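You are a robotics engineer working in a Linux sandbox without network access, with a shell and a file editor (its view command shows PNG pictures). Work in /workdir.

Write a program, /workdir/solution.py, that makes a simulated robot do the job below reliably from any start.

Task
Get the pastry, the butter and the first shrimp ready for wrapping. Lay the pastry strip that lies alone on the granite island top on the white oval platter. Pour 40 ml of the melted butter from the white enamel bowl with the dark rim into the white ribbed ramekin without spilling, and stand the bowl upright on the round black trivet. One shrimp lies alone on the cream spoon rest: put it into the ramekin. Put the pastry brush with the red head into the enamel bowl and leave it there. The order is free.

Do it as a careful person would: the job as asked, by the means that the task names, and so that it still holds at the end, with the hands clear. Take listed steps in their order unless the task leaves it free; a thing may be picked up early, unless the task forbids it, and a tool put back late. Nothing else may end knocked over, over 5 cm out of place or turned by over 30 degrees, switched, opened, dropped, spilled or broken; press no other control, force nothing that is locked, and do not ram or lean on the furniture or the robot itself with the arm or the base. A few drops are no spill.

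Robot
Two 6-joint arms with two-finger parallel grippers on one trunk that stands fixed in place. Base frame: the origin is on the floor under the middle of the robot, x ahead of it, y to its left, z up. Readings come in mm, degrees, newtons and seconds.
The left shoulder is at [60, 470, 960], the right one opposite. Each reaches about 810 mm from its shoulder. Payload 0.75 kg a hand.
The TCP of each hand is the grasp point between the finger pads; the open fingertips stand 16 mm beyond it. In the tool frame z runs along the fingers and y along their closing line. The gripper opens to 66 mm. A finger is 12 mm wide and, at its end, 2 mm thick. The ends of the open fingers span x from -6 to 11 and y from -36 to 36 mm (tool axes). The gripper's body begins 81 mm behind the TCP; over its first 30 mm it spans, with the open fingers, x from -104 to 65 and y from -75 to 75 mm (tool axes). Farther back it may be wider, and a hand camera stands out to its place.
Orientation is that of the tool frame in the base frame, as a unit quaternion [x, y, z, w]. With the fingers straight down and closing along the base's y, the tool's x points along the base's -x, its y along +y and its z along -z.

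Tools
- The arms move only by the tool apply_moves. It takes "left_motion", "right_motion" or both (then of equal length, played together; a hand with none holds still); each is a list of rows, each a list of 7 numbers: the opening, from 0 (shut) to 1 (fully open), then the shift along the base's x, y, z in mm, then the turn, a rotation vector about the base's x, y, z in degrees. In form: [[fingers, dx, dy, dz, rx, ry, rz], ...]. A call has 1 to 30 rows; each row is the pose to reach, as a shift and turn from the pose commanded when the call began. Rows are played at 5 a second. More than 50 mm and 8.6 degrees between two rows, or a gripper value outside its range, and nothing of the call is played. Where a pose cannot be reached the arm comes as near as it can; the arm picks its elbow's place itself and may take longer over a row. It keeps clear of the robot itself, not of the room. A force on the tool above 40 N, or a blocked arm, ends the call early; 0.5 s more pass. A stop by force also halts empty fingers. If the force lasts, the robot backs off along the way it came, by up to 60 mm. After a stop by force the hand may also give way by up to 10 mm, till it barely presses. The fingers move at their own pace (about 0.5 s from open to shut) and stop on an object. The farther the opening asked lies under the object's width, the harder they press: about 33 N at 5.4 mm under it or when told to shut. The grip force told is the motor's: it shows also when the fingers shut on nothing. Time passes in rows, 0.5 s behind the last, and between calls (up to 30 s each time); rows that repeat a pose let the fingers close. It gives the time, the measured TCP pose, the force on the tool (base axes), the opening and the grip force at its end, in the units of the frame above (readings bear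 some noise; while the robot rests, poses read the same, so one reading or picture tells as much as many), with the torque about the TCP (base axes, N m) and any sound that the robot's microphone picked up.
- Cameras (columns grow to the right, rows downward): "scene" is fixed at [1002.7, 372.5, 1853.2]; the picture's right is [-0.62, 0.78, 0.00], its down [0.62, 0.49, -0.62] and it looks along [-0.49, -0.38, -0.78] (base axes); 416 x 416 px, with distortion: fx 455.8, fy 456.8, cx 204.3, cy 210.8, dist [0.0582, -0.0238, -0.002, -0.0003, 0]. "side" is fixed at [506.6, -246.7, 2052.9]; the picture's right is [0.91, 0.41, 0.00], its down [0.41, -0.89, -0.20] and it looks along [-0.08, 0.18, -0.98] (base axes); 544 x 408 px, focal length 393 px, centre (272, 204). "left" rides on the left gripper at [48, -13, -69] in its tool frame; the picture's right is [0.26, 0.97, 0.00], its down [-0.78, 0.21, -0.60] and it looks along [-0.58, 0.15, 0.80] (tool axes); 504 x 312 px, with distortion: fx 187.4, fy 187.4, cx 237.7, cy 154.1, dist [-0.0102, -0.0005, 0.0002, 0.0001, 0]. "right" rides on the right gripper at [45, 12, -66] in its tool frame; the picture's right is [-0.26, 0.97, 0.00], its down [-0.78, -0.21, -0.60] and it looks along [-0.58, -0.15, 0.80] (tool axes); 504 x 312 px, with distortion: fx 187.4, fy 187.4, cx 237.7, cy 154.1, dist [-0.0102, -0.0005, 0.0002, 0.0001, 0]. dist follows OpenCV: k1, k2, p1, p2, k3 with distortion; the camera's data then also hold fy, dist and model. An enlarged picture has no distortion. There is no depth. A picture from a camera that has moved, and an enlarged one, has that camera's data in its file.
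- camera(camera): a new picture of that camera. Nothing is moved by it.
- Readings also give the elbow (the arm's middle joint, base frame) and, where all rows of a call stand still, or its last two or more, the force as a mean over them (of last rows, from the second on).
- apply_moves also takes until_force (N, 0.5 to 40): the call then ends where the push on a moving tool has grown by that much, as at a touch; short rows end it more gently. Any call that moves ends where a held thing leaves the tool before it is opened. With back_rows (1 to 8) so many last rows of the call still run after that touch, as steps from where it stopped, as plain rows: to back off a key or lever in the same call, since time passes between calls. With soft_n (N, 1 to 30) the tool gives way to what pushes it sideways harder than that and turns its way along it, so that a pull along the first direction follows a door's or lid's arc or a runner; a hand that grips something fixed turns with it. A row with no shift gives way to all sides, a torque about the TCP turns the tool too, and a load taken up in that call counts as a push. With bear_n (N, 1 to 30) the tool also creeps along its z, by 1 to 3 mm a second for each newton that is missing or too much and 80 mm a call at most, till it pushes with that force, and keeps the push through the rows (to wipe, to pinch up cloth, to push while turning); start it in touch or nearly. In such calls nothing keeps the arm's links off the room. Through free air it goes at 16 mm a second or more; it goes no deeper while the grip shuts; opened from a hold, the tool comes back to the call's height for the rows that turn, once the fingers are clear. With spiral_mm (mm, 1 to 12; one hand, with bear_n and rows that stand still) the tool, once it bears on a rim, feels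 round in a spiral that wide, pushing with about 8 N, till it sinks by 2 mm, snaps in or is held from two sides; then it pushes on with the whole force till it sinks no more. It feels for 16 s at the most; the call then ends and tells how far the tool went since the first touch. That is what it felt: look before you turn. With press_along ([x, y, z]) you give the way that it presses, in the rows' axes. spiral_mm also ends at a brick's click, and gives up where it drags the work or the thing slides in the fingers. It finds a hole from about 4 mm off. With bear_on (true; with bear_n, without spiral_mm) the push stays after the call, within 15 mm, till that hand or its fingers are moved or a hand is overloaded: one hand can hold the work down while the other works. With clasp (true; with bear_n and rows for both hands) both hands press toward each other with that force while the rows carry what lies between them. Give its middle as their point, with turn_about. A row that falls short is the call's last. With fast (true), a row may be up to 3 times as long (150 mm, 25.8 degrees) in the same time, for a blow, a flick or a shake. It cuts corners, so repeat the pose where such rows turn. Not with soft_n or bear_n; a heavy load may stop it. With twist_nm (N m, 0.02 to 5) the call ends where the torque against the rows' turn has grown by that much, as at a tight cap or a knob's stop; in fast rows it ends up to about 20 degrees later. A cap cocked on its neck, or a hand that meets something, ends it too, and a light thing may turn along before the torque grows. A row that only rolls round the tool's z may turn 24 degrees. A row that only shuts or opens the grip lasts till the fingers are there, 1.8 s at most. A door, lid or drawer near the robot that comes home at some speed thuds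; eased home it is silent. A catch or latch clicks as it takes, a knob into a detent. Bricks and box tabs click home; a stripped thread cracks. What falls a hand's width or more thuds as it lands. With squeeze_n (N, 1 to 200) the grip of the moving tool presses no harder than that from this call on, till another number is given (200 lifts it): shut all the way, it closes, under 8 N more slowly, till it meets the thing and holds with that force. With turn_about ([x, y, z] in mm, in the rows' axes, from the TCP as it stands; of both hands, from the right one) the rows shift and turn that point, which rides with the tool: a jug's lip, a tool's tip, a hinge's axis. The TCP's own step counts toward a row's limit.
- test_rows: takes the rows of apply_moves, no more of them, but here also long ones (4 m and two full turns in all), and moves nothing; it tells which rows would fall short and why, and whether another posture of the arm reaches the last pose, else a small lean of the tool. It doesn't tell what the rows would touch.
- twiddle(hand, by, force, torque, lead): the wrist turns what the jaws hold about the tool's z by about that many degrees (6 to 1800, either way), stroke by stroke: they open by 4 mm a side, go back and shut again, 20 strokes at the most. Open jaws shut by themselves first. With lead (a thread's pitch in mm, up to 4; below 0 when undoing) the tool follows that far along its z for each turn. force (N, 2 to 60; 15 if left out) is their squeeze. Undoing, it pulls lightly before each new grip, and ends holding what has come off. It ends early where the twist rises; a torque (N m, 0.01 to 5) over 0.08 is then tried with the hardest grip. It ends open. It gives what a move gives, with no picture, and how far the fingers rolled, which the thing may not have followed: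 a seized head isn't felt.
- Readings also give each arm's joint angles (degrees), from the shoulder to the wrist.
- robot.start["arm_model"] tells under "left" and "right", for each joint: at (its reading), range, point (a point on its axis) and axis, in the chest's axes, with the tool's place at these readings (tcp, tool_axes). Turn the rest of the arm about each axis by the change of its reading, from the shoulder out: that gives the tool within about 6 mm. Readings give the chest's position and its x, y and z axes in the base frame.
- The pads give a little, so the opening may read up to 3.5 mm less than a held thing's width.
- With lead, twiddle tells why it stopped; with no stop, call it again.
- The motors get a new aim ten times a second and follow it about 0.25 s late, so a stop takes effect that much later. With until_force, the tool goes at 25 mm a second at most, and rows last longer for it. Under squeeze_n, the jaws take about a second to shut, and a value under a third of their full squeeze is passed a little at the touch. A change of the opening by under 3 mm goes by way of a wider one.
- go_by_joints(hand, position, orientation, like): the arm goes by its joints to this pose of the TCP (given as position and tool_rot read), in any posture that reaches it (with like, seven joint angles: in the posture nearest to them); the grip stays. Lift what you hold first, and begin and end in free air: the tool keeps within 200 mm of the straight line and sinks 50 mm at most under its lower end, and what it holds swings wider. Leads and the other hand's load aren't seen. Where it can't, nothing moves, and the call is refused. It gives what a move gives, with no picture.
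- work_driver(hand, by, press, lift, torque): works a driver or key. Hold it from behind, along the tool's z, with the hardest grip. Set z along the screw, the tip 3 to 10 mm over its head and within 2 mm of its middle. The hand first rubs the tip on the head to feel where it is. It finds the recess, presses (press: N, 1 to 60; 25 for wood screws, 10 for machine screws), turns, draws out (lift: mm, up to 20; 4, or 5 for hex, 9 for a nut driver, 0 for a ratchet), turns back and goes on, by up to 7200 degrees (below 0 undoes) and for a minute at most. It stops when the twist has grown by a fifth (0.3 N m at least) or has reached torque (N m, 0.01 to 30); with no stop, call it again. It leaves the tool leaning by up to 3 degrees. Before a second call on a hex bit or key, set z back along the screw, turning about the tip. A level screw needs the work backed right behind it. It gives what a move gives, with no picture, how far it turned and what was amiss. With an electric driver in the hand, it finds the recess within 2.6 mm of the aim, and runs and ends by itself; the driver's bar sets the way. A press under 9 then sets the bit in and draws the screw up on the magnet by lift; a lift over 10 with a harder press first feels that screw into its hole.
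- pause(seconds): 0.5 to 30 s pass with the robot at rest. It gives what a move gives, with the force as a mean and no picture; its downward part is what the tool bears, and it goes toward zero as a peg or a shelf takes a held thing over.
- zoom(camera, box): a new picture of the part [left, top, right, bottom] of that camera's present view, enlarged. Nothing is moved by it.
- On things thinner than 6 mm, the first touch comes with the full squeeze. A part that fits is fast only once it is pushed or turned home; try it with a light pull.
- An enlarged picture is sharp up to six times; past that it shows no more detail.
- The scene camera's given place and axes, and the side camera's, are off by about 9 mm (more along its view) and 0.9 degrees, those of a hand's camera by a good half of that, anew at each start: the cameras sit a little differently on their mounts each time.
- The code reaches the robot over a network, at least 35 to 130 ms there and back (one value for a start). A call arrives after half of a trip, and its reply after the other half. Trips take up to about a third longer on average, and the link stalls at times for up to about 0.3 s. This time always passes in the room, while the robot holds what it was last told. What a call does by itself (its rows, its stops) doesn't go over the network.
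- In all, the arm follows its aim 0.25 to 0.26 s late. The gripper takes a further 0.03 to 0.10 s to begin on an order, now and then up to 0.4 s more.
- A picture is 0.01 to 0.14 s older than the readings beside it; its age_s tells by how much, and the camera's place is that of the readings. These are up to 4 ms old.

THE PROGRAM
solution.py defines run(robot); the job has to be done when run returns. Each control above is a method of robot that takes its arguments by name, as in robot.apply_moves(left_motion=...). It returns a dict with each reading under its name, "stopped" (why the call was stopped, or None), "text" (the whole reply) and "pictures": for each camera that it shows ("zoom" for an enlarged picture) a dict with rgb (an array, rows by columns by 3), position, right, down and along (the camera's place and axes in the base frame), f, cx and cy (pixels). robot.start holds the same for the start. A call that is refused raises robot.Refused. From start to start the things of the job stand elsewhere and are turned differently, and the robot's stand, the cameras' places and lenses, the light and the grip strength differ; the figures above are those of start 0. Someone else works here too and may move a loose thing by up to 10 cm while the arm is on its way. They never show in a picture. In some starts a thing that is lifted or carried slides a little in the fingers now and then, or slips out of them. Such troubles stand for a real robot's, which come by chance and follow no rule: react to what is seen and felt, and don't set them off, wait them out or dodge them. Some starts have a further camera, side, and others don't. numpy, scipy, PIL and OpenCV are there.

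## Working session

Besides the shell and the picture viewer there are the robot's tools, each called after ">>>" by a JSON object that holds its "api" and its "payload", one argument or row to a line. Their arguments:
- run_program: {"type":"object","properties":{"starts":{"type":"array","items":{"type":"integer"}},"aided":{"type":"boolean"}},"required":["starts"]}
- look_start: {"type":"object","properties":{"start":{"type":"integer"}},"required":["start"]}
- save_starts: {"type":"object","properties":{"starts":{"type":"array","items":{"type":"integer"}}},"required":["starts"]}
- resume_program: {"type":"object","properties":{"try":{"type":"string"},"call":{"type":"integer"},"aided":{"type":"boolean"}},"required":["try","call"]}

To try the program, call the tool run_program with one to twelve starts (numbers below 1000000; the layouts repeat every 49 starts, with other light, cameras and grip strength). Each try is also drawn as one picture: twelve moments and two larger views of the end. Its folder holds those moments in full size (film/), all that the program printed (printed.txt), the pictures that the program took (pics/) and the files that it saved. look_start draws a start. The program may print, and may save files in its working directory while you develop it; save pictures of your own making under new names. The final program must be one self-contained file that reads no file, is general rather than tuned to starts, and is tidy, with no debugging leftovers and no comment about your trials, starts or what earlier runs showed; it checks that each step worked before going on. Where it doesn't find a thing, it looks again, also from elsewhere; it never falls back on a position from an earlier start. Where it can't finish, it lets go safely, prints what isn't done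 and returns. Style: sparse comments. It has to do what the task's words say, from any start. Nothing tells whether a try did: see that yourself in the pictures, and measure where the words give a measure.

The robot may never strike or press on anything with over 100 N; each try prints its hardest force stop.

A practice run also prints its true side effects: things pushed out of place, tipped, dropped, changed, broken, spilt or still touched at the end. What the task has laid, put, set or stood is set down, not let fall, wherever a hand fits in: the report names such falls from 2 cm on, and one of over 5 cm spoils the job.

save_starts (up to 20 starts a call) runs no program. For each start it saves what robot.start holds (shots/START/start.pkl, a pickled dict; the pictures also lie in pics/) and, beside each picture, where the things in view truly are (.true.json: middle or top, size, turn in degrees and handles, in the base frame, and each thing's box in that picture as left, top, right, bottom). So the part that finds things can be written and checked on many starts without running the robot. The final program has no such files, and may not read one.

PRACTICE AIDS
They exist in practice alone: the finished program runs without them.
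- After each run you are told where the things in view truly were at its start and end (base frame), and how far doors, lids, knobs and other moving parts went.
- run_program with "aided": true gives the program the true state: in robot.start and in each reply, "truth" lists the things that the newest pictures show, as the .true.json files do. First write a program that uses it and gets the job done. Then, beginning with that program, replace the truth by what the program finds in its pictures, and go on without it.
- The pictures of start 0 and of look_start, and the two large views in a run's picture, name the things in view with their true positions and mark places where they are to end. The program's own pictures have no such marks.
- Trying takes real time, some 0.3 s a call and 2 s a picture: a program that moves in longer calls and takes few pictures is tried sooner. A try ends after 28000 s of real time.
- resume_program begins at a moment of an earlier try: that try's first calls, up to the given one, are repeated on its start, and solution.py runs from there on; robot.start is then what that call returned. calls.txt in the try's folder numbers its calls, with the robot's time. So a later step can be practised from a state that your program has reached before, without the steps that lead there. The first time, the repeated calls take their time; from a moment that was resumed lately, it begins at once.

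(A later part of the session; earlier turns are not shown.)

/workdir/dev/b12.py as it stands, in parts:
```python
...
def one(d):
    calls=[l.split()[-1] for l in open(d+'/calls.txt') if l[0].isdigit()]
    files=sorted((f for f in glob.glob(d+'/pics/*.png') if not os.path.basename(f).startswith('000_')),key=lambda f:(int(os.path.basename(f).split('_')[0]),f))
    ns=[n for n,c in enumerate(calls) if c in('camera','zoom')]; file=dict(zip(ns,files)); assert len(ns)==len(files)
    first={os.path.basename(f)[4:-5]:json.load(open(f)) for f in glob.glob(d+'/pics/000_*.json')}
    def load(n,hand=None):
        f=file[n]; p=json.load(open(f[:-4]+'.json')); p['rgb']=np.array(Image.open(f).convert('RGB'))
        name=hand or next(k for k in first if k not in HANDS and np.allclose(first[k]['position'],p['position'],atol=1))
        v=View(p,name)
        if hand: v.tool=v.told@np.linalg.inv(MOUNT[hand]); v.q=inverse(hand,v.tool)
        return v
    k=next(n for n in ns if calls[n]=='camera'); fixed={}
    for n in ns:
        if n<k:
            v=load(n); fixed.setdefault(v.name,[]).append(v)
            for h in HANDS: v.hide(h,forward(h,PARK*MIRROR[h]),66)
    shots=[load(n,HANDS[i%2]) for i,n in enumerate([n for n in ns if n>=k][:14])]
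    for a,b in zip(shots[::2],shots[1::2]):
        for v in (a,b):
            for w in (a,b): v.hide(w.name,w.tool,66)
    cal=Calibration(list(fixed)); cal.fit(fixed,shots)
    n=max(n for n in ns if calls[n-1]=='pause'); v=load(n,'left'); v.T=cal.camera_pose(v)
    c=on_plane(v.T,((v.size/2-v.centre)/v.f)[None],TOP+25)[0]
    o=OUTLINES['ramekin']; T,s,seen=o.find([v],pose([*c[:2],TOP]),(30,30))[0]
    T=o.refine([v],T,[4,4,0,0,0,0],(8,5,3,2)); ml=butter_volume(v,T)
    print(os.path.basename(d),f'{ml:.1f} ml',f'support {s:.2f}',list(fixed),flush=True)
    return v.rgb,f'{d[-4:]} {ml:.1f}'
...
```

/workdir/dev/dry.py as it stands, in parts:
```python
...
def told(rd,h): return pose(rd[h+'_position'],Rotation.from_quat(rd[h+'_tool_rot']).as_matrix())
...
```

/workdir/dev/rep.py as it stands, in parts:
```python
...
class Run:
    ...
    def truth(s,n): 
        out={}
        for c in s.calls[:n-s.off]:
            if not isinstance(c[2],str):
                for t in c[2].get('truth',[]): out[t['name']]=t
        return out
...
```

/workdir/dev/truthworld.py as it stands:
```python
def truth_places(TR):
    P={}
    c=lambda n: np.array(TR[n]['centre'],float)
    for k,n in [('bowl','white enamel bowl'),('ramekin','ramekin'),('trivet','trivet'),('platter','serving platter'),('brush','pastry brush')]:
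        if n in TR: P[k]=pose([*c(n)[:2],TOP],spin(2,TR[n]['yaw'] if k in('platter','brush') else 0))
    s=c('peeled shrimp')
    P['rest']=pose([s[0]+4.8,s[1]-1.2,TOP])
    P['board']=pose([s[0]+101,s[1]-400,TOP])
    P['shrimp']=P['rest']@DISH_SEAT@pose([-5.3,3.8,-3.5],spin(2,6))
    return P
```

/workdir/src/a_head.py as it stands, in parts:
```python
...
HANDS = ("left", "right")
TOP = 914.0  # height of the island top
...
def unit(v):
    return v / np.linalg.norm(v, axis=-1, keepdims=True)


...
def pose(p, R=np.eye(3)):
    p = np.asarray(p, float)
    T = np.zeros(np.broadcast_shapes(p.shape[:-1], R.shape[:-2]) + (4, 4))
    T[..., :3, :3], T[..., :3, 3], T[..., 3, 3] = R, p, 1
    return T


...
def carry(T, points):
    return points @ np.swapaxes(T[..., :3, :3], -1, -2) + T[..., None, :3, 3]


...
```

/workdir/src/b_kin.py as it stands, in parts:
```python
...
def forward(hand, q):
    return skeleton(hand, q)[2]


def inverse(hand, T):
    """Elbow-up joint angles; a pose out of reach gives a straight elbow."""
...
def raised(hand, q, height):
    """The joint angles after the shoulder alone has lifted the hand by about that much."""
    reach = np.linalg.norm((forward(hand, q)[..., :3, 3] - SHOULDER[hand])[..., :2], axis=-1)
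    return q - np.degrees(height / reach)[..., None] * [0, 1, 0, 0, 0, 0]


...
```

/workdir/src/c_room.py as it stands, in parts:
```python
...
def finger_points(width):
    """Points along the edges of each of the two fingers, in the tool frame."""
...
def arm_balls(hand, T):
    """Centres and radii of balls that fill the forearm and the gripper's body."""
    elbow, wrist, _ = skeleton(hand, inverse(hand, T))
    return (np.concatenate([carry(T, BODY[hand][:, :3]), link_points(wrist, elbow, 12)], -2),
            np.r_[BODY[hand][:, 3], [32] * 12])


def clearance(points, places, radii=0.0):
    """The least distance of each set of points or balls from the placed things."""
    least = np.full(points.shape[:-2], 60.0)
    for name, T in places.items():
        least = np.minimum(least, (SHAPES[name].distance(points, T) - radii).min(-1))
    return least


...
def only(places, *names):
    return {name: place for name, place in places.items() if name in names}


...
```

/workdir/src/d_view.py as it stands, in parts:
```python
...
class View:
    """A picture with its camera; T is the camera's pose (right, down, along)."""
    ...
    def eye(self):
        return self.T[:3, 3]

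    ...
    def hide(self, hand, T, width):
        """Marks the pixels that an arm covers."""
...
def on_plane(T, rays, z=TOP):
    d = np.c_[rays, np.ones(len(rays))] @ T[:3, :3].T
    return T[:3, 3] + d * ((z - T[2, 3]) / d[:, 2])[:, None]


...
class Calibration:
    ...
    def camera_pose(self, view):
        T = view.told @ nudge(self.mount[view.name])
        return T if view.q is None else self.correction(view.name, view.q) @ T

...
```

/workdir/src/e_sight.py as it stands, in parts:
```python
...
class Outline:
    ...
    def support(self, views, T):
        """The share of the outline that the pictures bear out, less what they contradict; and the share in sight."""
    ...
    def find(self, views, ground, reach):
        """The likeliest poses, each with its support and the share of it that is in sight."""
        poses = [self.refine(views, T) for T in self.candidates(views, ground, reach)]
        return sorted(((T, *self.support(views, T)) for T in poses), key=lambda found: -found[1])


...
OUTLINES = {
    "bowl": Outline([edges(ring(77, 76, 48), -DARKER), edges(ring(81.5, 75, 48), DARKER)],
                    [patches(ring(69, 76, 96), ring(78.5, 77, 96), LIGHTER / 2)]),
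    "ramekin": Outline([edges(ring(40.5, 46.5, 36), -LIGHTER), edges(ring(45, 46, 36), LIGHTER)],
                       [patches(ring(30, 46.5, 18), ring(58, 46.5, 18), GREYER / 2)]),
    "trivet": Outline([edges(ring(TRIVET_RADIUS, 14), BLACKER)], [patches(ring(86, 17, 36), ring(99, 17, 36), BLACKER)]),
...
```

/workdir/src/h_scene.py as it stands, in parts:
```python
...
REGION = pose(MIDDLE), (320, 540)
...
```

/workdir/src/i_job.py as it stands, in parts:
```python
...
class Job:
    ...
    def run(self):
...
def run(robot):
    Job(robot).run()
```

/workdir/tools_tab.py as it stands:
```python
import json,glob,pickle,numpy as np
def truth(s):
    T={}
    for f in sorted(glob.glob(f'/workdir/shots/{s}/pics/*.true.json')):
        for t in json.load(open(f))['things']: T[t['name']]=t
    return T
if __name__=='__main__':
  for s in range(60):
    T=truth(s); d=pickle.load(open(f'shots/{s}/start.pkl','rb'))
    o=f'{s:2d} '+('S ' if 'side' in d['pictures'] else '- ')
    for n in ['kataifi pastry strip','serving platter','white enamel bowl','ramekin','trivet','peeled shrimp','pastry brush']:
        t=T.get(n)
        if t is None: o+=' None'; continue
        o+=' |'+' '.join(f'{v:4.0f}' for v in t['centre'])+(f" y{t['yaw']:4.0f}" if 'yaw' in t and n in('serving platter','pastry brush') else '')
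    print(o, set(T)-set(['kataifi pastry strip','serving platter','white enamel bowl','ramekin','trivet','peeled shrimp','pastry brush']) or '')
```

View /tmp/a.png

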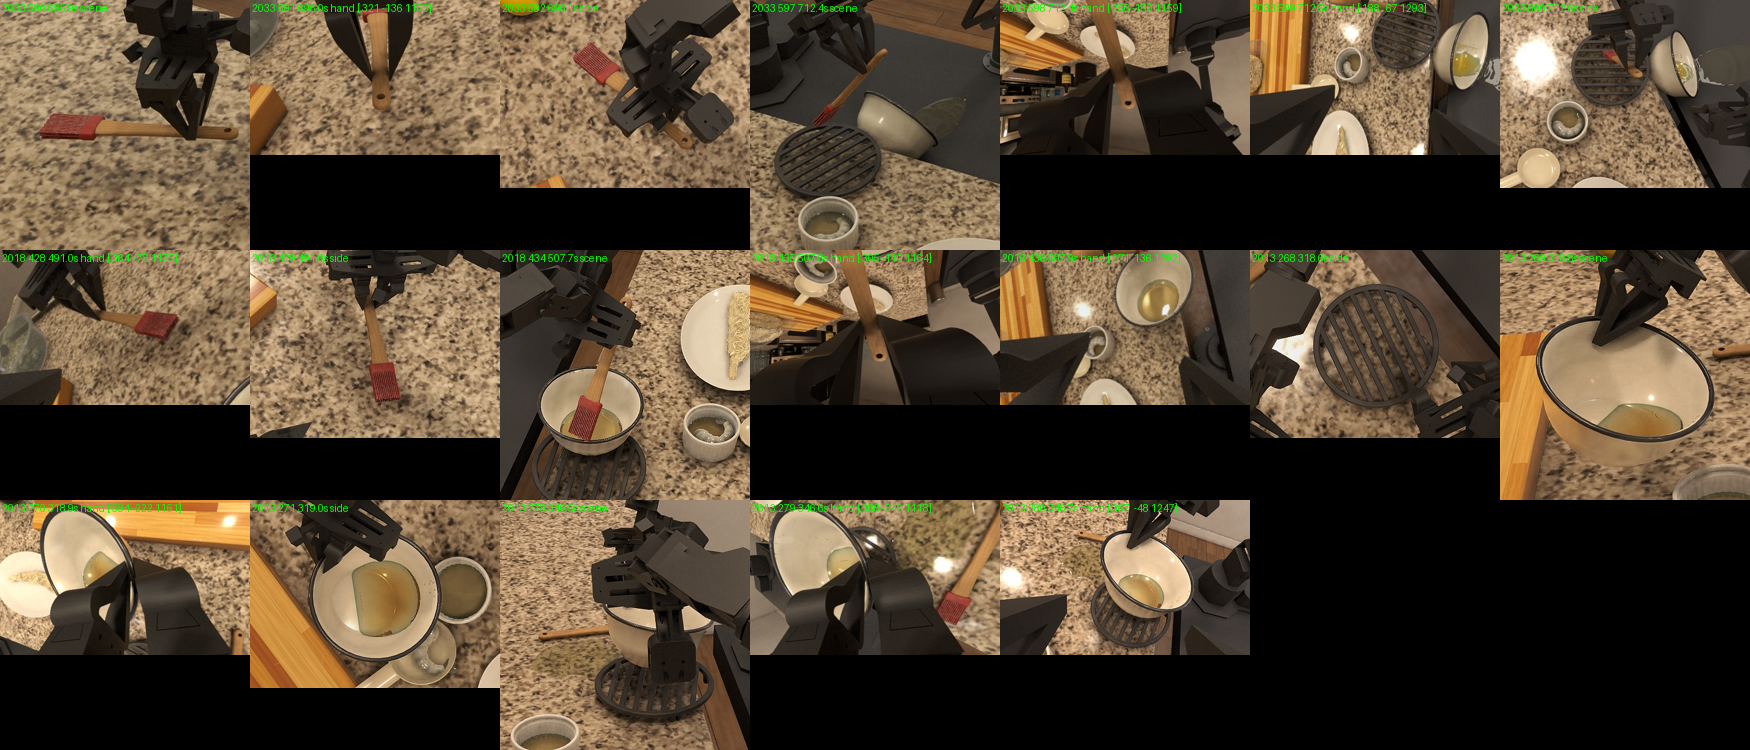

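```bash
cd /workdir; cat > dev/b14.py <<'E'
exec(open('/workdir/dev/rep.py').read())
import json
from tools_tab import truth
exec(open('/workdir/dev/truthworld.py').read())
np.set_printoptions(linewidth=220,suppress=True,precision=0)
st=pickle.load(open('/workdir/shots/0/start.pkl','rb'))
MOUNT={h:np.linalg.inv(told(st,h))@View(st['pictures'][h],h).told for h in HANDS}
def qs(run,lo,hi):
    d='/workdir/runs/'+run
    calls=[l.split()[-1] for l in open(d+'/calls.txt') if l[0].isdigit()]
    files=sorted((f for f in glob.glob(d+'/pics/*.png') if not os.path.basename(f).startswith('000_')),key=lambda f:(int(os.path.basename(f).split('_')[0]),f))
    file=dict(zip([n+1 for n,c in enumerate(calls) if c in('camera','zoom')],files))
    first={os.path.basename(f)[4:-5]:json.load(open(f)) for f in glob.glob(d+'/pics/000_*.json')}
    for n in file:
        if lo<=n<=hi:
            p=json.load(open(file[n][:-4]+'.json')); p['rgb']=np.array(Image.open(file[n]).convert('RGB'))
            if any(k not in HANDS and np.allclose(first[k]['position'],p['position'],atol=1) for k in first): continue
            v=View(p,'left')
            print(run[-4:],n,*[(h,(v.told@np.linalg.inv(MOUNT[h]))[:3,3],inverse(h,v.told@np.linalg.inv(MOUNT[h]))) for h in HANDS])
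if __name__=='__main__':
  for a in sys.argv[1:]:
    r,lo,hi=a.split(':'); qs(r,int(lo),int(hi))
E
python3 dev/b14.py 040_start2013:262:290 040_start2018:395:445 040_start2033:560:601
```

```text
2013 267 ('left', array([ 307., -149., 1025.]), array([ -65.,   37.,   54.,  -17.,   46., -131.])) ('right', array([ 309., -150., 1028.]), array([ 64.,  34.,  58., -30., 125., -48.]))
2013 270 ('left', array([ 597., -211., 1077.]), array([-60.,  61.,  11.,  39.,  98., 137.])) ('right', array([ 597., -209., 1080.]), array([  27.,   23.,   63.,   -5.,   55., -173.]))
2013 279 ('left', array([ 364., -325., 1039.]), array([-75.,  64.,  11.,  29., 124., 118.])) ('right', array([ 365., -323., 1042.]), array([ 13., -19., 119.,  26.,  58., 153.]))
2013 280 ('left', array([ 354.,  -81., 1170.]), array([ -53.,   27.,   48.,  -35.,   58., -138.])) ('right', array([ 357.,  -80., 1172.]), array([  62.,   52.,   11.,  -70.,  154., -114.]))
2013 285 ('left', array([ 367., -323., 1019.]), array([-74.,  65.,  11.,  26., 124., 118.])) ('right', array([ 368., -321., 1023.]), array([ 13., -16., 120.,  27.,  58., 154.]))
2013 286 ('left', array([ 354.,  -81., 1169.]), array([ -53.,   27.,   48.,  -35.,   58., -138.])) ('right', array([ 357.,  -80., 1172.]), array([  62.,   52.,   11.,  -70.,  154., -114.]))
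2018 397 ('left', array([ 456., -337., 1061.]), array([-67.,  60.,  11.,  16.,  82., 156.])) ('right', array([ 458., -335., 1063.]), array([  32.,    2.,   93.,  -29.,   74., -131.]))
2018 404 ('left', array([ 550., -422., 1068.]), array([-64.,  62.,  11.,  13., 100.,   6.])) ('right', array([ 546., -422., 1068.]), array([ 7., 16., 68., -2., 82., 43.]))
2018 405 ('left', array([ 407., -114., 1114.]), array([-55.,  30.,  61., -35.,  27., -87.])) ('right', array([ 407., -114., 1118.]), array([ 62.,  58.,  11., -79., 136., -73.]))
2018 409 ('left', array([ 560., -421.,  962.]), array([-61.,  67.,  11.,   1.,  99.,   6.])) ('right', array([ 557., -421.,  964.]), array([ 6., 28., 68., -2., 82., 44.]))
2018 410 ('left', array([ 407., -114., 1114.]), array([-55.,  30.,  61., -35.,  27., -87.])) ('right', array([ 407., -114., 1118.]), array([ 62.,  58.,  11., -79., 136., -73.]))
2018 428 ('left', array([ 407., -115., 1113.]), array([-55.,  30.,  61., -35.,  27., -87.])) ('right', array([ 408., -114., 1117.]), array([ 61.,  58.,  11., -79., 136., -73.]))
2018 435 ('left', array([ 343.,  -36., 1146.]), array([-70.,  52.,  11.,  47., 139., -83.])) ('right', array([ 344.,  -40., 1146.]), array([ 54.,   5.,  78.,   8.,  56., -21.]))
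2018 436 ('left', array([ 300.,  125., 1213.]), array([ -46.,  -10.,   82.,  -22.,   69., -100.])) ('right', array([ 301.,  124., 1216.]), array([ 74.,  51.,  11., -45., 150., -44.]))
2033 566 ('left', array([ 458., -405., 1067.]), array([ -69.,   61.,   11.,   19.,  101., -150.])) ('right', array([ 461., -407., 1069.]), array([  10.,   -4.,   95.,   -2.,   70., -105.]))
2033 567 ('left', array([ 343., -169., 1092.]), array([ -66.,   35.,   55.,   -1.,   27., -154.])) ('right', array([ 345., -168., 1095.]), array([ 65.,  33.,  56., -57., 128., -75.]))
2033 574 ('left', array([ 472., -401.,  965.]), array([ -66.,   67.,   11.,    4.,   99., -150.])) ('right', array([ 475., -403.,  967.]), array([  10.,   10.,   95.,   -2.,   70., -104.]))
2033 575 ('left', array([ 343., -170., 1091.]), array([ -66.,   35.,   54.,   -1.,   27., -154.])) ('right', array([ 345., -169., 1094.]), array([ 65.,  33.,  57., -57., 127., -74.]))
2033 591 ('left', array([ 343., -171., 1089.]), array([ -66.,   35.,   54.,   -2.,   27., -154.])) ('right', array([ 345., -169., 1092.]), array([ 65.,  33.,  57., -57., 127., -74.]))
2033 598 ('left', array([ 287.,  -81., 1150.]), array([-76.,  54.,  11.,  52., 145., -93.])) ('right', array([ 288.,  -85., 1149.]), array([ 56., -11.,  98.,  10.,  46., -30.]))
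2033 599 ('left', array([ 215.,   66., 1212.]), array([ -72.,   -8.,   80.,    8.,   67., -145.])) ('right', array([ 217.,   65., 1216.]), array([ 82.,  47.,  11., -49., 148., -57.]))
```

```bash
cd /workdir; cat > dev/b15.py <<'E'
import sys; A=sys.argv; sys.argv=A[:1]
exec(open('/workdir/dev/b14.py').read())
def pic(run,n):
    d='/workdir/runs/'+run
    calls=[l.split()[-1] for l in open(d+'/calls.txt') if l[0].isdigit()]
    files=sorted((f for f in glob.glob(d+'/pics/*.png') if not os.path.basename(f).startswith('000_')),key=lambda f:(int(os.path.basename(f).split('_')[0]),f))
    f=dict(zip([n+1 for n,c in enumerate(calls) if c in('camera','zoom')],files))[n]
    p=json.load(open(f[:-4]+'.json')); p['rgb']=np.array(Image.open(f).convert('RGB')); return p
def ray(p):
    a=p['rgb'].astype(float); m=((a[...,0]>2.1*a[...,1])&(a[...,0]>70)).astype(np.uint8)
    n,l,s,c=cv2.connectedComponentsWithStats(cv2.morphologyEx(m,cv2.MORPH_CLOSE,np.ones((5,5)))); k=1+s[1:,4].argmax(); u=c[k]
    d=np.array(p['along'])+(u[0]-p['cx'])/p['f']*np.array(p['right'])+(u[1]-p['cy'])/p['f']*np.array(p['down'])
    return np.array(p['position']),unit(d)
def tri(run,*ns):
    M=np.zeros((3,3)); b=np.zeros(3)
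    for n in ns:
        o,d=ray(pic(run,n)); P=np.eye(3)-np.outer(d,d); M+=P; b+=P@o
    return np.linalg.solve(M,b)
for run,lay,before,after,q0,q1,l0,l1 in (('040_start2018',9,(427,429),(434,437),[6,28,68,-2,82,44],[54,5,78,8,56,-21],[-55,30,61,-35,27,-87],[-46,-10,82,-22,69,-100]),('040_start2033',24,(590,592),(597,600),[10,10,95,-2,70,-104],[56,-11,98,10,46,-30],[-66,35,54,-2,27,-154],[-72,-8,80,8,67,-145])):
    P=truth_places(truth(lay)); P['bowl']=P['trivet']@pose([0,0,18]); br=P.pop('brush'); P.pop('shrimp')
    q0=np.array(q0,float); q1=np.array(q1,float)
    g=forward('right',raised('right',q0,-(forward('right',q0)[2,3]-930))); held=np.linalg.inv(g)@br
    head=np.array([[74,0,5.]])
    print(run,'bowl',P['bowl'][:3,3],'head before',tri(run,*before),'model',carry(forward('right',raised('right',q0,30))@held,head)[0],'after',tri(run,*after),'model',carry(forward('right',q1)@held,head)[0])
    for h,a,b in (('right',raised('right',q0,25),q1),('left',np.array(l0,float),np.array(l1,float))):
        T=forward(h,np.linspace(a,b,15)); ce,ra=arm_balls(h,T)
        print(h,'body',clearance(ce,only(P,'bowl'),ra)); print('  fingers',clearance(carry(T,np.concatenate(finger_points(66))),only(P,'bowl')))
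        if h=='right': print('  head',carry(T@held,head)[:,0].T)
E
python3 dev/b15.py; python3 - <<'E'
from PIL import Image
import glob
for r in ('2018','2033'): print(r,sorted(glob.glob(f'/workdir/runs/040_start{r}/film/*')))
E
```

```text
040_start2018 bowl [ 328. -110.  932.] head before [ 458. -350.  949.] model [ 456. -338.  973.] after [ 317. -108. 1039.] model [ 316. -129. 1045.]
right body [60. 60. 60. 60. 60. 60. 60. 60. 60. 60. 60. 60. 60. 60. 60.]
  fingers [60. 60. 60. 60. 60. 60. 60. 60. 60. 60. 60. 60. 60. 60. 60.]
  head [[ 456.  445.  434.  423.  412.  402.  392.  382.  373.  364.  355.  346.  337.  327.  316.]
 [-338. -320. -303. -288. -273. -258. -245. -231. -217. -203. -189. -175. -160. -144. -129.]
 [ 969.  974.  979.  984.  989.  993.  997. 1002. 1006. 1011. 1017. 1023. 1029. 1036. 1045.]]
left body [60. 60. 60. 60. 60. 60. 60. 60. 60. 60. 60. 60. 60. 60. 60.]
  fingers [57. 60. 60. 60. 60. 60. 60. 60. 60. 60. 60. 60. 60. 60. 60.]
040_start2033 bowl [ 295. -159.  932.] head before [ 527. -497. 1009.] model [ 522. -525.  992.] after [ 306. -141. 1051.] model [ 288. -166. 1043.]
right body [60. 60. 60. 60. 60. 60. 60. 60. 60. 60. 60. 60. 60. 60. 60.]
  fingers [60. 60. 60. 60. 60. 60. 56. 43. 37. 45. 60. 60. 60. 60. 60.]
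  head [[ 523.  518.  511.  502.  491.  479.  465.  449.  432.  412.  391.  368.  343.  316.  288.]
 [-525. -500. -474. -447. -421. -394. -367. -340. -314. -288. -262. -236. -212. -188. -166.]
 [ 987.  993.  998. 1003. 1006. 1010. 1013. 1015. 1018. 1021. 1024. 1027. 1032. 1037. 1043.]]
left body [47. 60. 60. 60. 60. 60. 60. 60. 60. 60. 60. 60. 60. 60. 60.]
  fingers [60. 60. 60. 60. 60. 60. 60. 60. 60. 60. 60. 60. 60. 60. 60.]
2018 ['/workdir/runs/040_start2018/film/00_0s.png', '/workdir/runs/040_start2018/film/01_23s.png', '/workdir/runs/040_start2018/film/02_71s.png', '/workdir/runs/040_start2018/film/03_98s.png', '/workdir/runs/040_start2018/film/04_128s.png', '/workdir/runs/040_start2018/film/05_161s.png', '/workdir/runs/040_start2018/film/06_193s.png', '/workdir/runs/040_start2018/film/07_241s.png', '/workdir/runs/040_start2018/film/08_299s.png', '/workdir/runs/040_start2018/film/09_399s.png', '/workdir/runs/040_start2018/film/10_472s.png', '/workdir/runs/040_start2018/film/11_571s.png']
2033 ['/workdir/runs/040_start2033/film/00_0s.png', '/workdir/runs/040_start2033/film/01_40s.png', '/workdir/runs/040_start2033/film/02_91s.png', '/workdir/runs/040_start2033/film/03_134s.png', '/workdir/runs/040_start2033/film/04_193s.png', '/workdir/runs/040_start2033/film/05_246s.png', '/workdir/runs/040_start2033/film/06_348s.png', '/workdir/runs/040_start2033/film/07_429s.png', '/workdir/runs/040_start2033/film/08_618s.png', '/workdir/runs/040_start2033/film/09_847s.png', '/workdir/runs/040_start2033/film/10_941s.png', '/workdir/runs/040_start2033/film/11_1076s.png']
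```

```bash
cd /workdir; (mkdir -p /tmp/d20; cd /tmp/d20; OMP_NUM_THREADS=1 python3 /workdir/dev/dry.py 20 >out 2>&1 &) ; cat runs/040_start2039/printed.txt; cat runs/040_start2029/printed.txt; grep -n pause runs/040_start2039/calls.txt | tail -1; n=$(grep pause runs/040_start2039/calls.txt | tail -1 | cut -d' ' -f1); python3 dev/b13.py 040_start2039:$n:$((n+75)); sed -n '/^class Outline/,/^OUTLINES/p' src/e_sight.py src/d_view.py; grep -n -A14 '^OUTLINES' src/*.py
```

```text
Not done: stand the bowl on the trivet (the trivet cannot be found).
Not done: put the shrimp into the ramekin (there is no room or reach to take the shrimp).
250:250 279.6 s pause
52
class Outline:
    """How a thing looks in its own frame, the turns to try and how freely it can shift and turn."""

    def __init__(self, lines, areas=(), turns=(0,), freedom=SLIDES):
        self.points, self.tangents, self.colours = np.split(np.concatenate(lines), 3, axis=1)
        self.normals = unit(np.cross(self.tangents, UP))
        pairs = np.concatenate([np.c_[self.points - 2.2 * self.normals, self.points + 2.2 * self.normals, self.colours],
                                *areas])
        self.pairs, self.contrasts = pairs[:, :6].reshape(-1, 2, 3), pairs[:, 6:]
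        self.turns, self.freedom = turns, freedom
        self.radius = np.linalg.norm(self.pairs[..., :2], axis=-1).max()

    def candidates(self, views, ground, reach, count=4, step=2.0):
        """The poses on the plane ground, within reach of its origin, that suit the pictures best."""
        margin = int(self.radius / step) + 2
        grid = Grid(-np.array(reach) - margin * step, np.array(reach) + margin * step, step)
        rows, columns = np.array(grid.shape) - 2 * margin
        heights = self.pairs[..., 2].mean(1)
        layers, which = np.unique(np.c_[np.round((heights - heights[0]) / 4) * 4 + heights[0], self.contrasts],
                                  axis=0, return_inverse=True)
        totals, seen = np.zeros((len(self.turns), rows, columns), np.float32), np.ones((rows, columns))
        offsets = np.round(self.pairs @ np.swapaxes(spin(2, self.turns), 1, 2)[:, None] / step).astype(int) + margin
        for group in cameras(views):
            for k, (z, *colour) in enumerate(layers):
                tints = tint_map(group, carry(ground, grid.at(z)))
                image = (tints @ colour).astype(np.float32)
                if np.isnan(image).all():
                    break
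                seen += blur(np.isfinite(image), margin / 2)[margin:-margin, margin:-margin] / len(layers)
                for total, pairs in zip(totals, offsets[:, which.ravel() == k]):
                    for (i, j, _), (m, n, _) in pairs:
                        rise = image[i:i + rows, j:j + columns] - image[m:m + rows, n:n + columns]
                        total += np.clip(cv2.patchNaNs(rise, 0), -1, 1)
        best = totals.max(0) / np.sqrt(seen)
        for _ in range(count):
            i, j = np.unravel_index(best.argmax(), best.shape)
            yield ground @ pose(grid.place([i + margin, j + margin], 0), spin(2, self.turns[totals[:, i, j].argmax()]))
            cv2.circle(best, (int(j), int(i)), 8, 0, -1)

    def nearest_edges(self, view, T, reach):
        """Which edges the picture shows near their expected place, and the planes of sight through them."""
        points, normals = carry(T, self.points), self.normals @ T[:3, :3].T
        shifts, t = np.arange(-reach - 5, reach + 5.1, 0.5), np.arange(-5, 5.1, 0.5)
        tints, shown = view.tints(points[:, None] + shifts[:, None] * normals[:, None])
        kernel = -t * np.exp(-(t / np.clip(0.6 * view.pixel_size(points).mean(), 1, 2)) ** 2 / 2)
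        rise = cv2.filter2D((tints * self.colours[:, None]).sum(-1), -1, kernel[None] / kernel[t < 0].sum())
        k = (rise * np.exp(-(shifts / reach) ** 2))[:, 10:-10].argmax(1) + 10
        a, b, c = (rise[range(len(k)), k + d] for d in (-1, 0, 1))
        found = points + normals * (shifts[k] + np.clip(peak_offset(a, b, c), -1, 1) / 2)[:, None]
        across, size = unit(np.cross(self.tangents @ T[:3, :3].T, found - view.eye)), view.pixel_size(found)
        good = shown.all(1) & (b > 0.4) & (size < 3.5 * abs((across * normals).sum(1)))
        across /= np.hypot(0.5, 0.5 * size)[:, None] * (1.5 if view.q is None else 1)
        return np.flatnonzero(good), across[good], (across * found).sum(1)[good]

    def refine(self, views, frame, freedom=None, reaches=(5, 3, 2), held=np.eye(4)):
        """Fits the pose, frame @ held, to the edges that the pictures show; the freedom is that of the frame."""
        freedom, x = np.array(freedom or self.freedom), np.zeros(6)

        def moved(x):
            return frame @ nudge(x * freedom) @ held

        def misfit(x):
            return np.r_[(planes * carry(moved(x), self.points[index])).sum(1) - offsets, x]

        for reach in reaches if views else ():
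            found = [self.nearest_edges(view, moved(x), reach) for view in views]
            index, planes, offsets = map(np.concatenate, zip(*found))
            x = least_squares(misfit, x, loss="cauchy", f_scale=1.5, max_nfev=15).x
        return moved(x)

    def shift(self, T0, T1):
        return np.linalg.norm(carry(T1, self.points) - carry(T0, self.points), axis=1).mean()

    def support(self, views, T):
        """The share of the outline that the pictures bear out, less what they contradict; and the share in sight."""
        points, total, count = carry(T, self.pairs), *np.zeros((2, len(self.pairs)))
        for view in views:
            tints, shown = view.tints(points)
            weight = shown.all(1) * np.clip(4 - view.coarseness(points[:, 0]), 0, 2)
            total += weight * np.clip(((tints[:, 0] - tints[:, 1]) * self.contrasts).sum(1), -1, 1)
            count += weight
        return (total / np.maximum(count, 1e-3)).mean(), np.mean(count > 0)

    def find(self, views, ground, reach):
        """The likeliest poses, each with its support and the share of it that is in sight."""
        poses = [self.refine(views, T) for T in self.candidates(views, ground, reach)]
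        return sorted(((T, *self.support(views, T)) for T in poses), key=lambda found: -found[1])


def tint_map(views, points):
    """The tints at a grid of points, from the pictures of one camera; NaN where they show nothing clearly."""
    image = np.full(points.shape, np.nan, np.float32)
    for view in views:
        tints, shown = view.tints(points)
        shown &= view.coarseness(points) < 3.5
        image[shown] = tints[shown]
    return image


def brush_outline():
    def line(a, b, count):
        return np.linspace([*a, 7], [*b, 7], count)

    head = line((52, 0), (96, 0), 8)
    lines = [band(line((48, 0), (99, 0), 8), 18.5, REDDER), edges(line((103, -14), (103, 14), 6), REDDER),
             edges(line((44, 10), (44, -10), 8), REDDER), edges(line((-104, 5), (-104, -5), 3), WOODIER),
             band(line((-95, 0), (20, 0), 14), np.interp(range(14), [7, 13], [9.5, 11.5]), WOODIER)]
    return Outline(lines, [patches(head, head + [0, y, 0], REDDER / 2) for y in (-26, 26)], range(0, 360, 3), TURNS)


def rest_outline():
    rim, inner, outer = (carry(DISH_SEAT, ring(r, -0.5, 48)[3:-2]) for r in (DISH_RADIUS, 41, 56))
    handle = carry(DISH_SEAT, np.linspace([54, 0, 0], [80, 0, 0], 8))
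    return Outline([edges(rim, LIGHTER), band(handle, 13, LIGHTER)], [patches(inner[::2], outer[::2], CREAMIER)],
                   range(-30, 31, 6), TURNS)


def shrimp_outline():
    side = unit(np.cross(np.gradient(SHRIMP, axis=0), UP))
    cap = SHRIMP[0] + heading(np.linspace(130, 230, 5)) * [8, 11, 0]
    return Outline([band(SHRIMP, SHRIMP_WIDTH / 2, GREYER), edges(cap, GREYER)],
                   [patches(SHRIMP, SHRIMP + s * (SHRIMP_WIDTH[:, None] / 2 + 4) * side, GREYER) for s in (-1, 1)],
                   range(0, 360, 8), TURNS)


SHRIMP = resampled(np.c_[[-23, -14, -4, 5, 11, 13, 12, 8, 3], [-14.5, -14, -12, -8, 0, 9, 18, 27, 32], [0] * 9], 14)
SHRIMP_WIDTH = np.interp(range(14), [0, 2, 5, 11, 13], [21, 24, 22, 17, 11])
OUTLINES = {
src/e_sight.py:161:OUTLINES = {
src/e_sight.py-162-    "bowl": Outline([edges(ring(77, 76, 48), -DARKER), edges(ring(81.5, 75, 48), DARKER)],
src/e_sight.py-163-                    [patches(ring(69, 76, 96), ring(78.5, 77, 96), LIGHTER / 2)]),
src/e_sight.py-164-    "ramekin": Outline([edges(ring(40.5, 46.5, 36), -LIGHTER), edges(ring(45, 46, 36), LIGHTER)],
src/e_sight.py-165-                       [patches(ring(30, 46.5, 18), ring(58, 46.5, 18), GREYER / 2)]),
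src/e_sight.py-166-    "trivet": Outline([edges(ring(TRIVET_RADIUS, 14), BLACKER)], [patches(ring(86, 17, 36), ring(99, 17, 36), BLACKER)]),
src/e_sight.py-167-    "platter": Outline([edges(ring(PLATTER_LENGTH, 27) * [1, PLATTER_OVAL, 1], LIGHTER)], (), range(0, 180, 6), TURNS),
src/e_sight.py-168-    "rest": rest_outline(),
src/e_sight.py-169-    "brush": brush_outline(),
src/e_sight.py-170-    "shrimp": shrimp_outline(),
src/e_sight.py-171-}
src/e_sight.py-172-SHRIMP_MIDDLE = np.array([-8.0, 6, 0])  # of the smallest circle round it
src/e_sight.py-173-
src/e_sight.py-174-
src/e_sight.py-175-# ---------------------------------------------------------------- finding things by their colour
```

View /tmp/a.png

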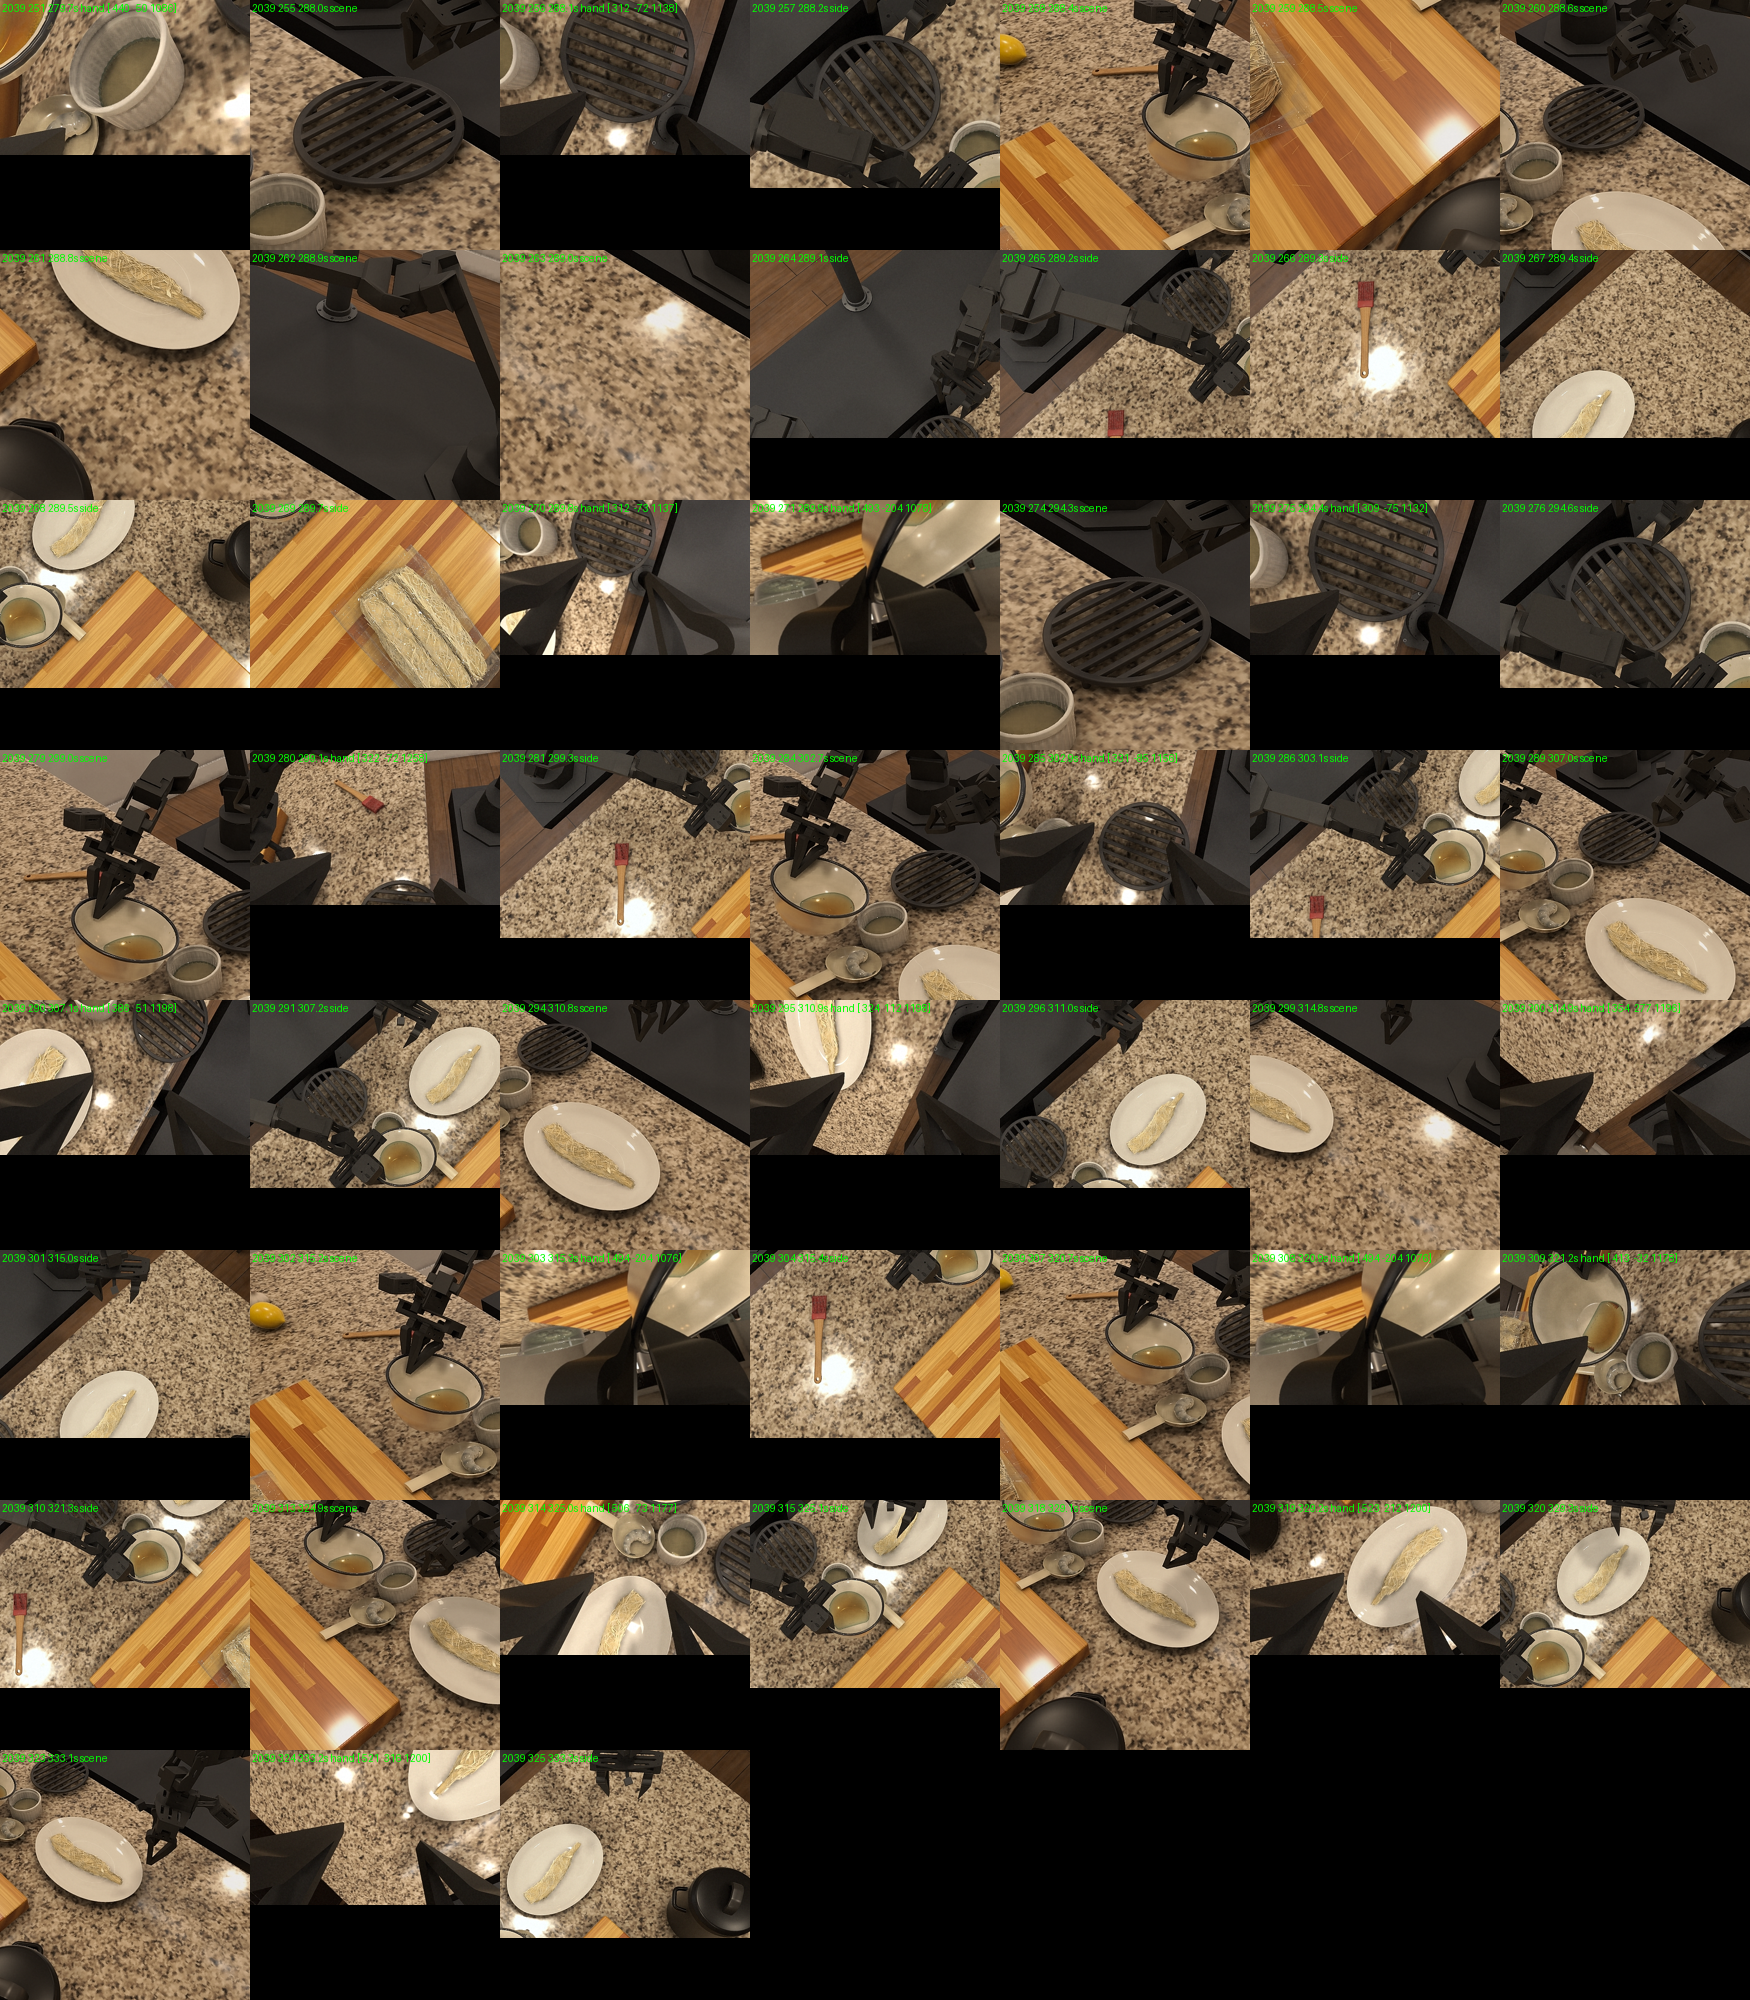

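```bash
cd /workdir; python3 - <<'E'
s=open('dev/b12.py').read()
a=s.index("    n=max(n for n in ns if calls[n-1]=='pause')")
s=s[:a]+'''    o=OUTLINES['trivet']
    for trio in ((254,255,256),(273,274,275)):
        vs=[load(trio[0]),load(trio[1],'left'),load(trio[2])]
        for v in vs:
            v.T=cal.camera_pose(v); v.hide('left',vs[1].tool,66)
        v=vs[1]; c=on_plane(v.T,((v.size/2-v.centre)/v.f)[None],TOP+15)[0]
        T,s,seen=o.find(vs,pose([*c[:2],TOP]),(20,20))[0]; print(T[:3,3],s,seen,[o.support([v],T) for v in vs])
    print([(T[:3,3].round(),round(s,2),round(seen,2)) for T,s,seen in o.find([setattr(v,'T',cal.camera_pose(v)) or v for k in fixed for v in fixed[k]],*REGION)])
one('/workdir/runs/040_start2039')
'''
open('dev/b16.py','w').write(s)
E
python3 dev/b16.py; cat /tmp/d20/out; grep -n -A22 'take_shrimp' /tmp/d20/dev.txt | cut -c1-260 | head -50
```

```text
[ 330.41 -141.19  914.  ] 0.3235273095376698 1.0 [(np.float64(0.30570560886904047), np.float64(0.9907407407407407)), (np.float64(0.3374413809290639), np.float64(0.7222222222222222)), (np.float64(0.20242850275503266), np.float64(0.9907407407407407))]
[ 330.96 -140.71  914.  ] 0.3159928310110613 1.0 [(np.float64(0.292199810621915), np.float64(0.9907407407407407)), (np.float64(0.3120033242912204), np.float64(0.7037037037037037)), (np.float64(0.20321350848233258), np.float64(0.9814814814814815))]
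[(array([ 330., -142.,  914.]), np.float64(0.42), np.float64(1.0)), (array([ 514., -386.,  914.]), np.float64(0.31), np.float64(1.0)), (array([ 549., -306.,  914.]), np.float64(0.29), np.float64(1.0)), (array([ 196., -389.,  914.]), np.float64(0.16), np.float64(1.0))]
t 607.2999999999995 calls 450 fails [] ml 39.0
607.2999999999995 450
```

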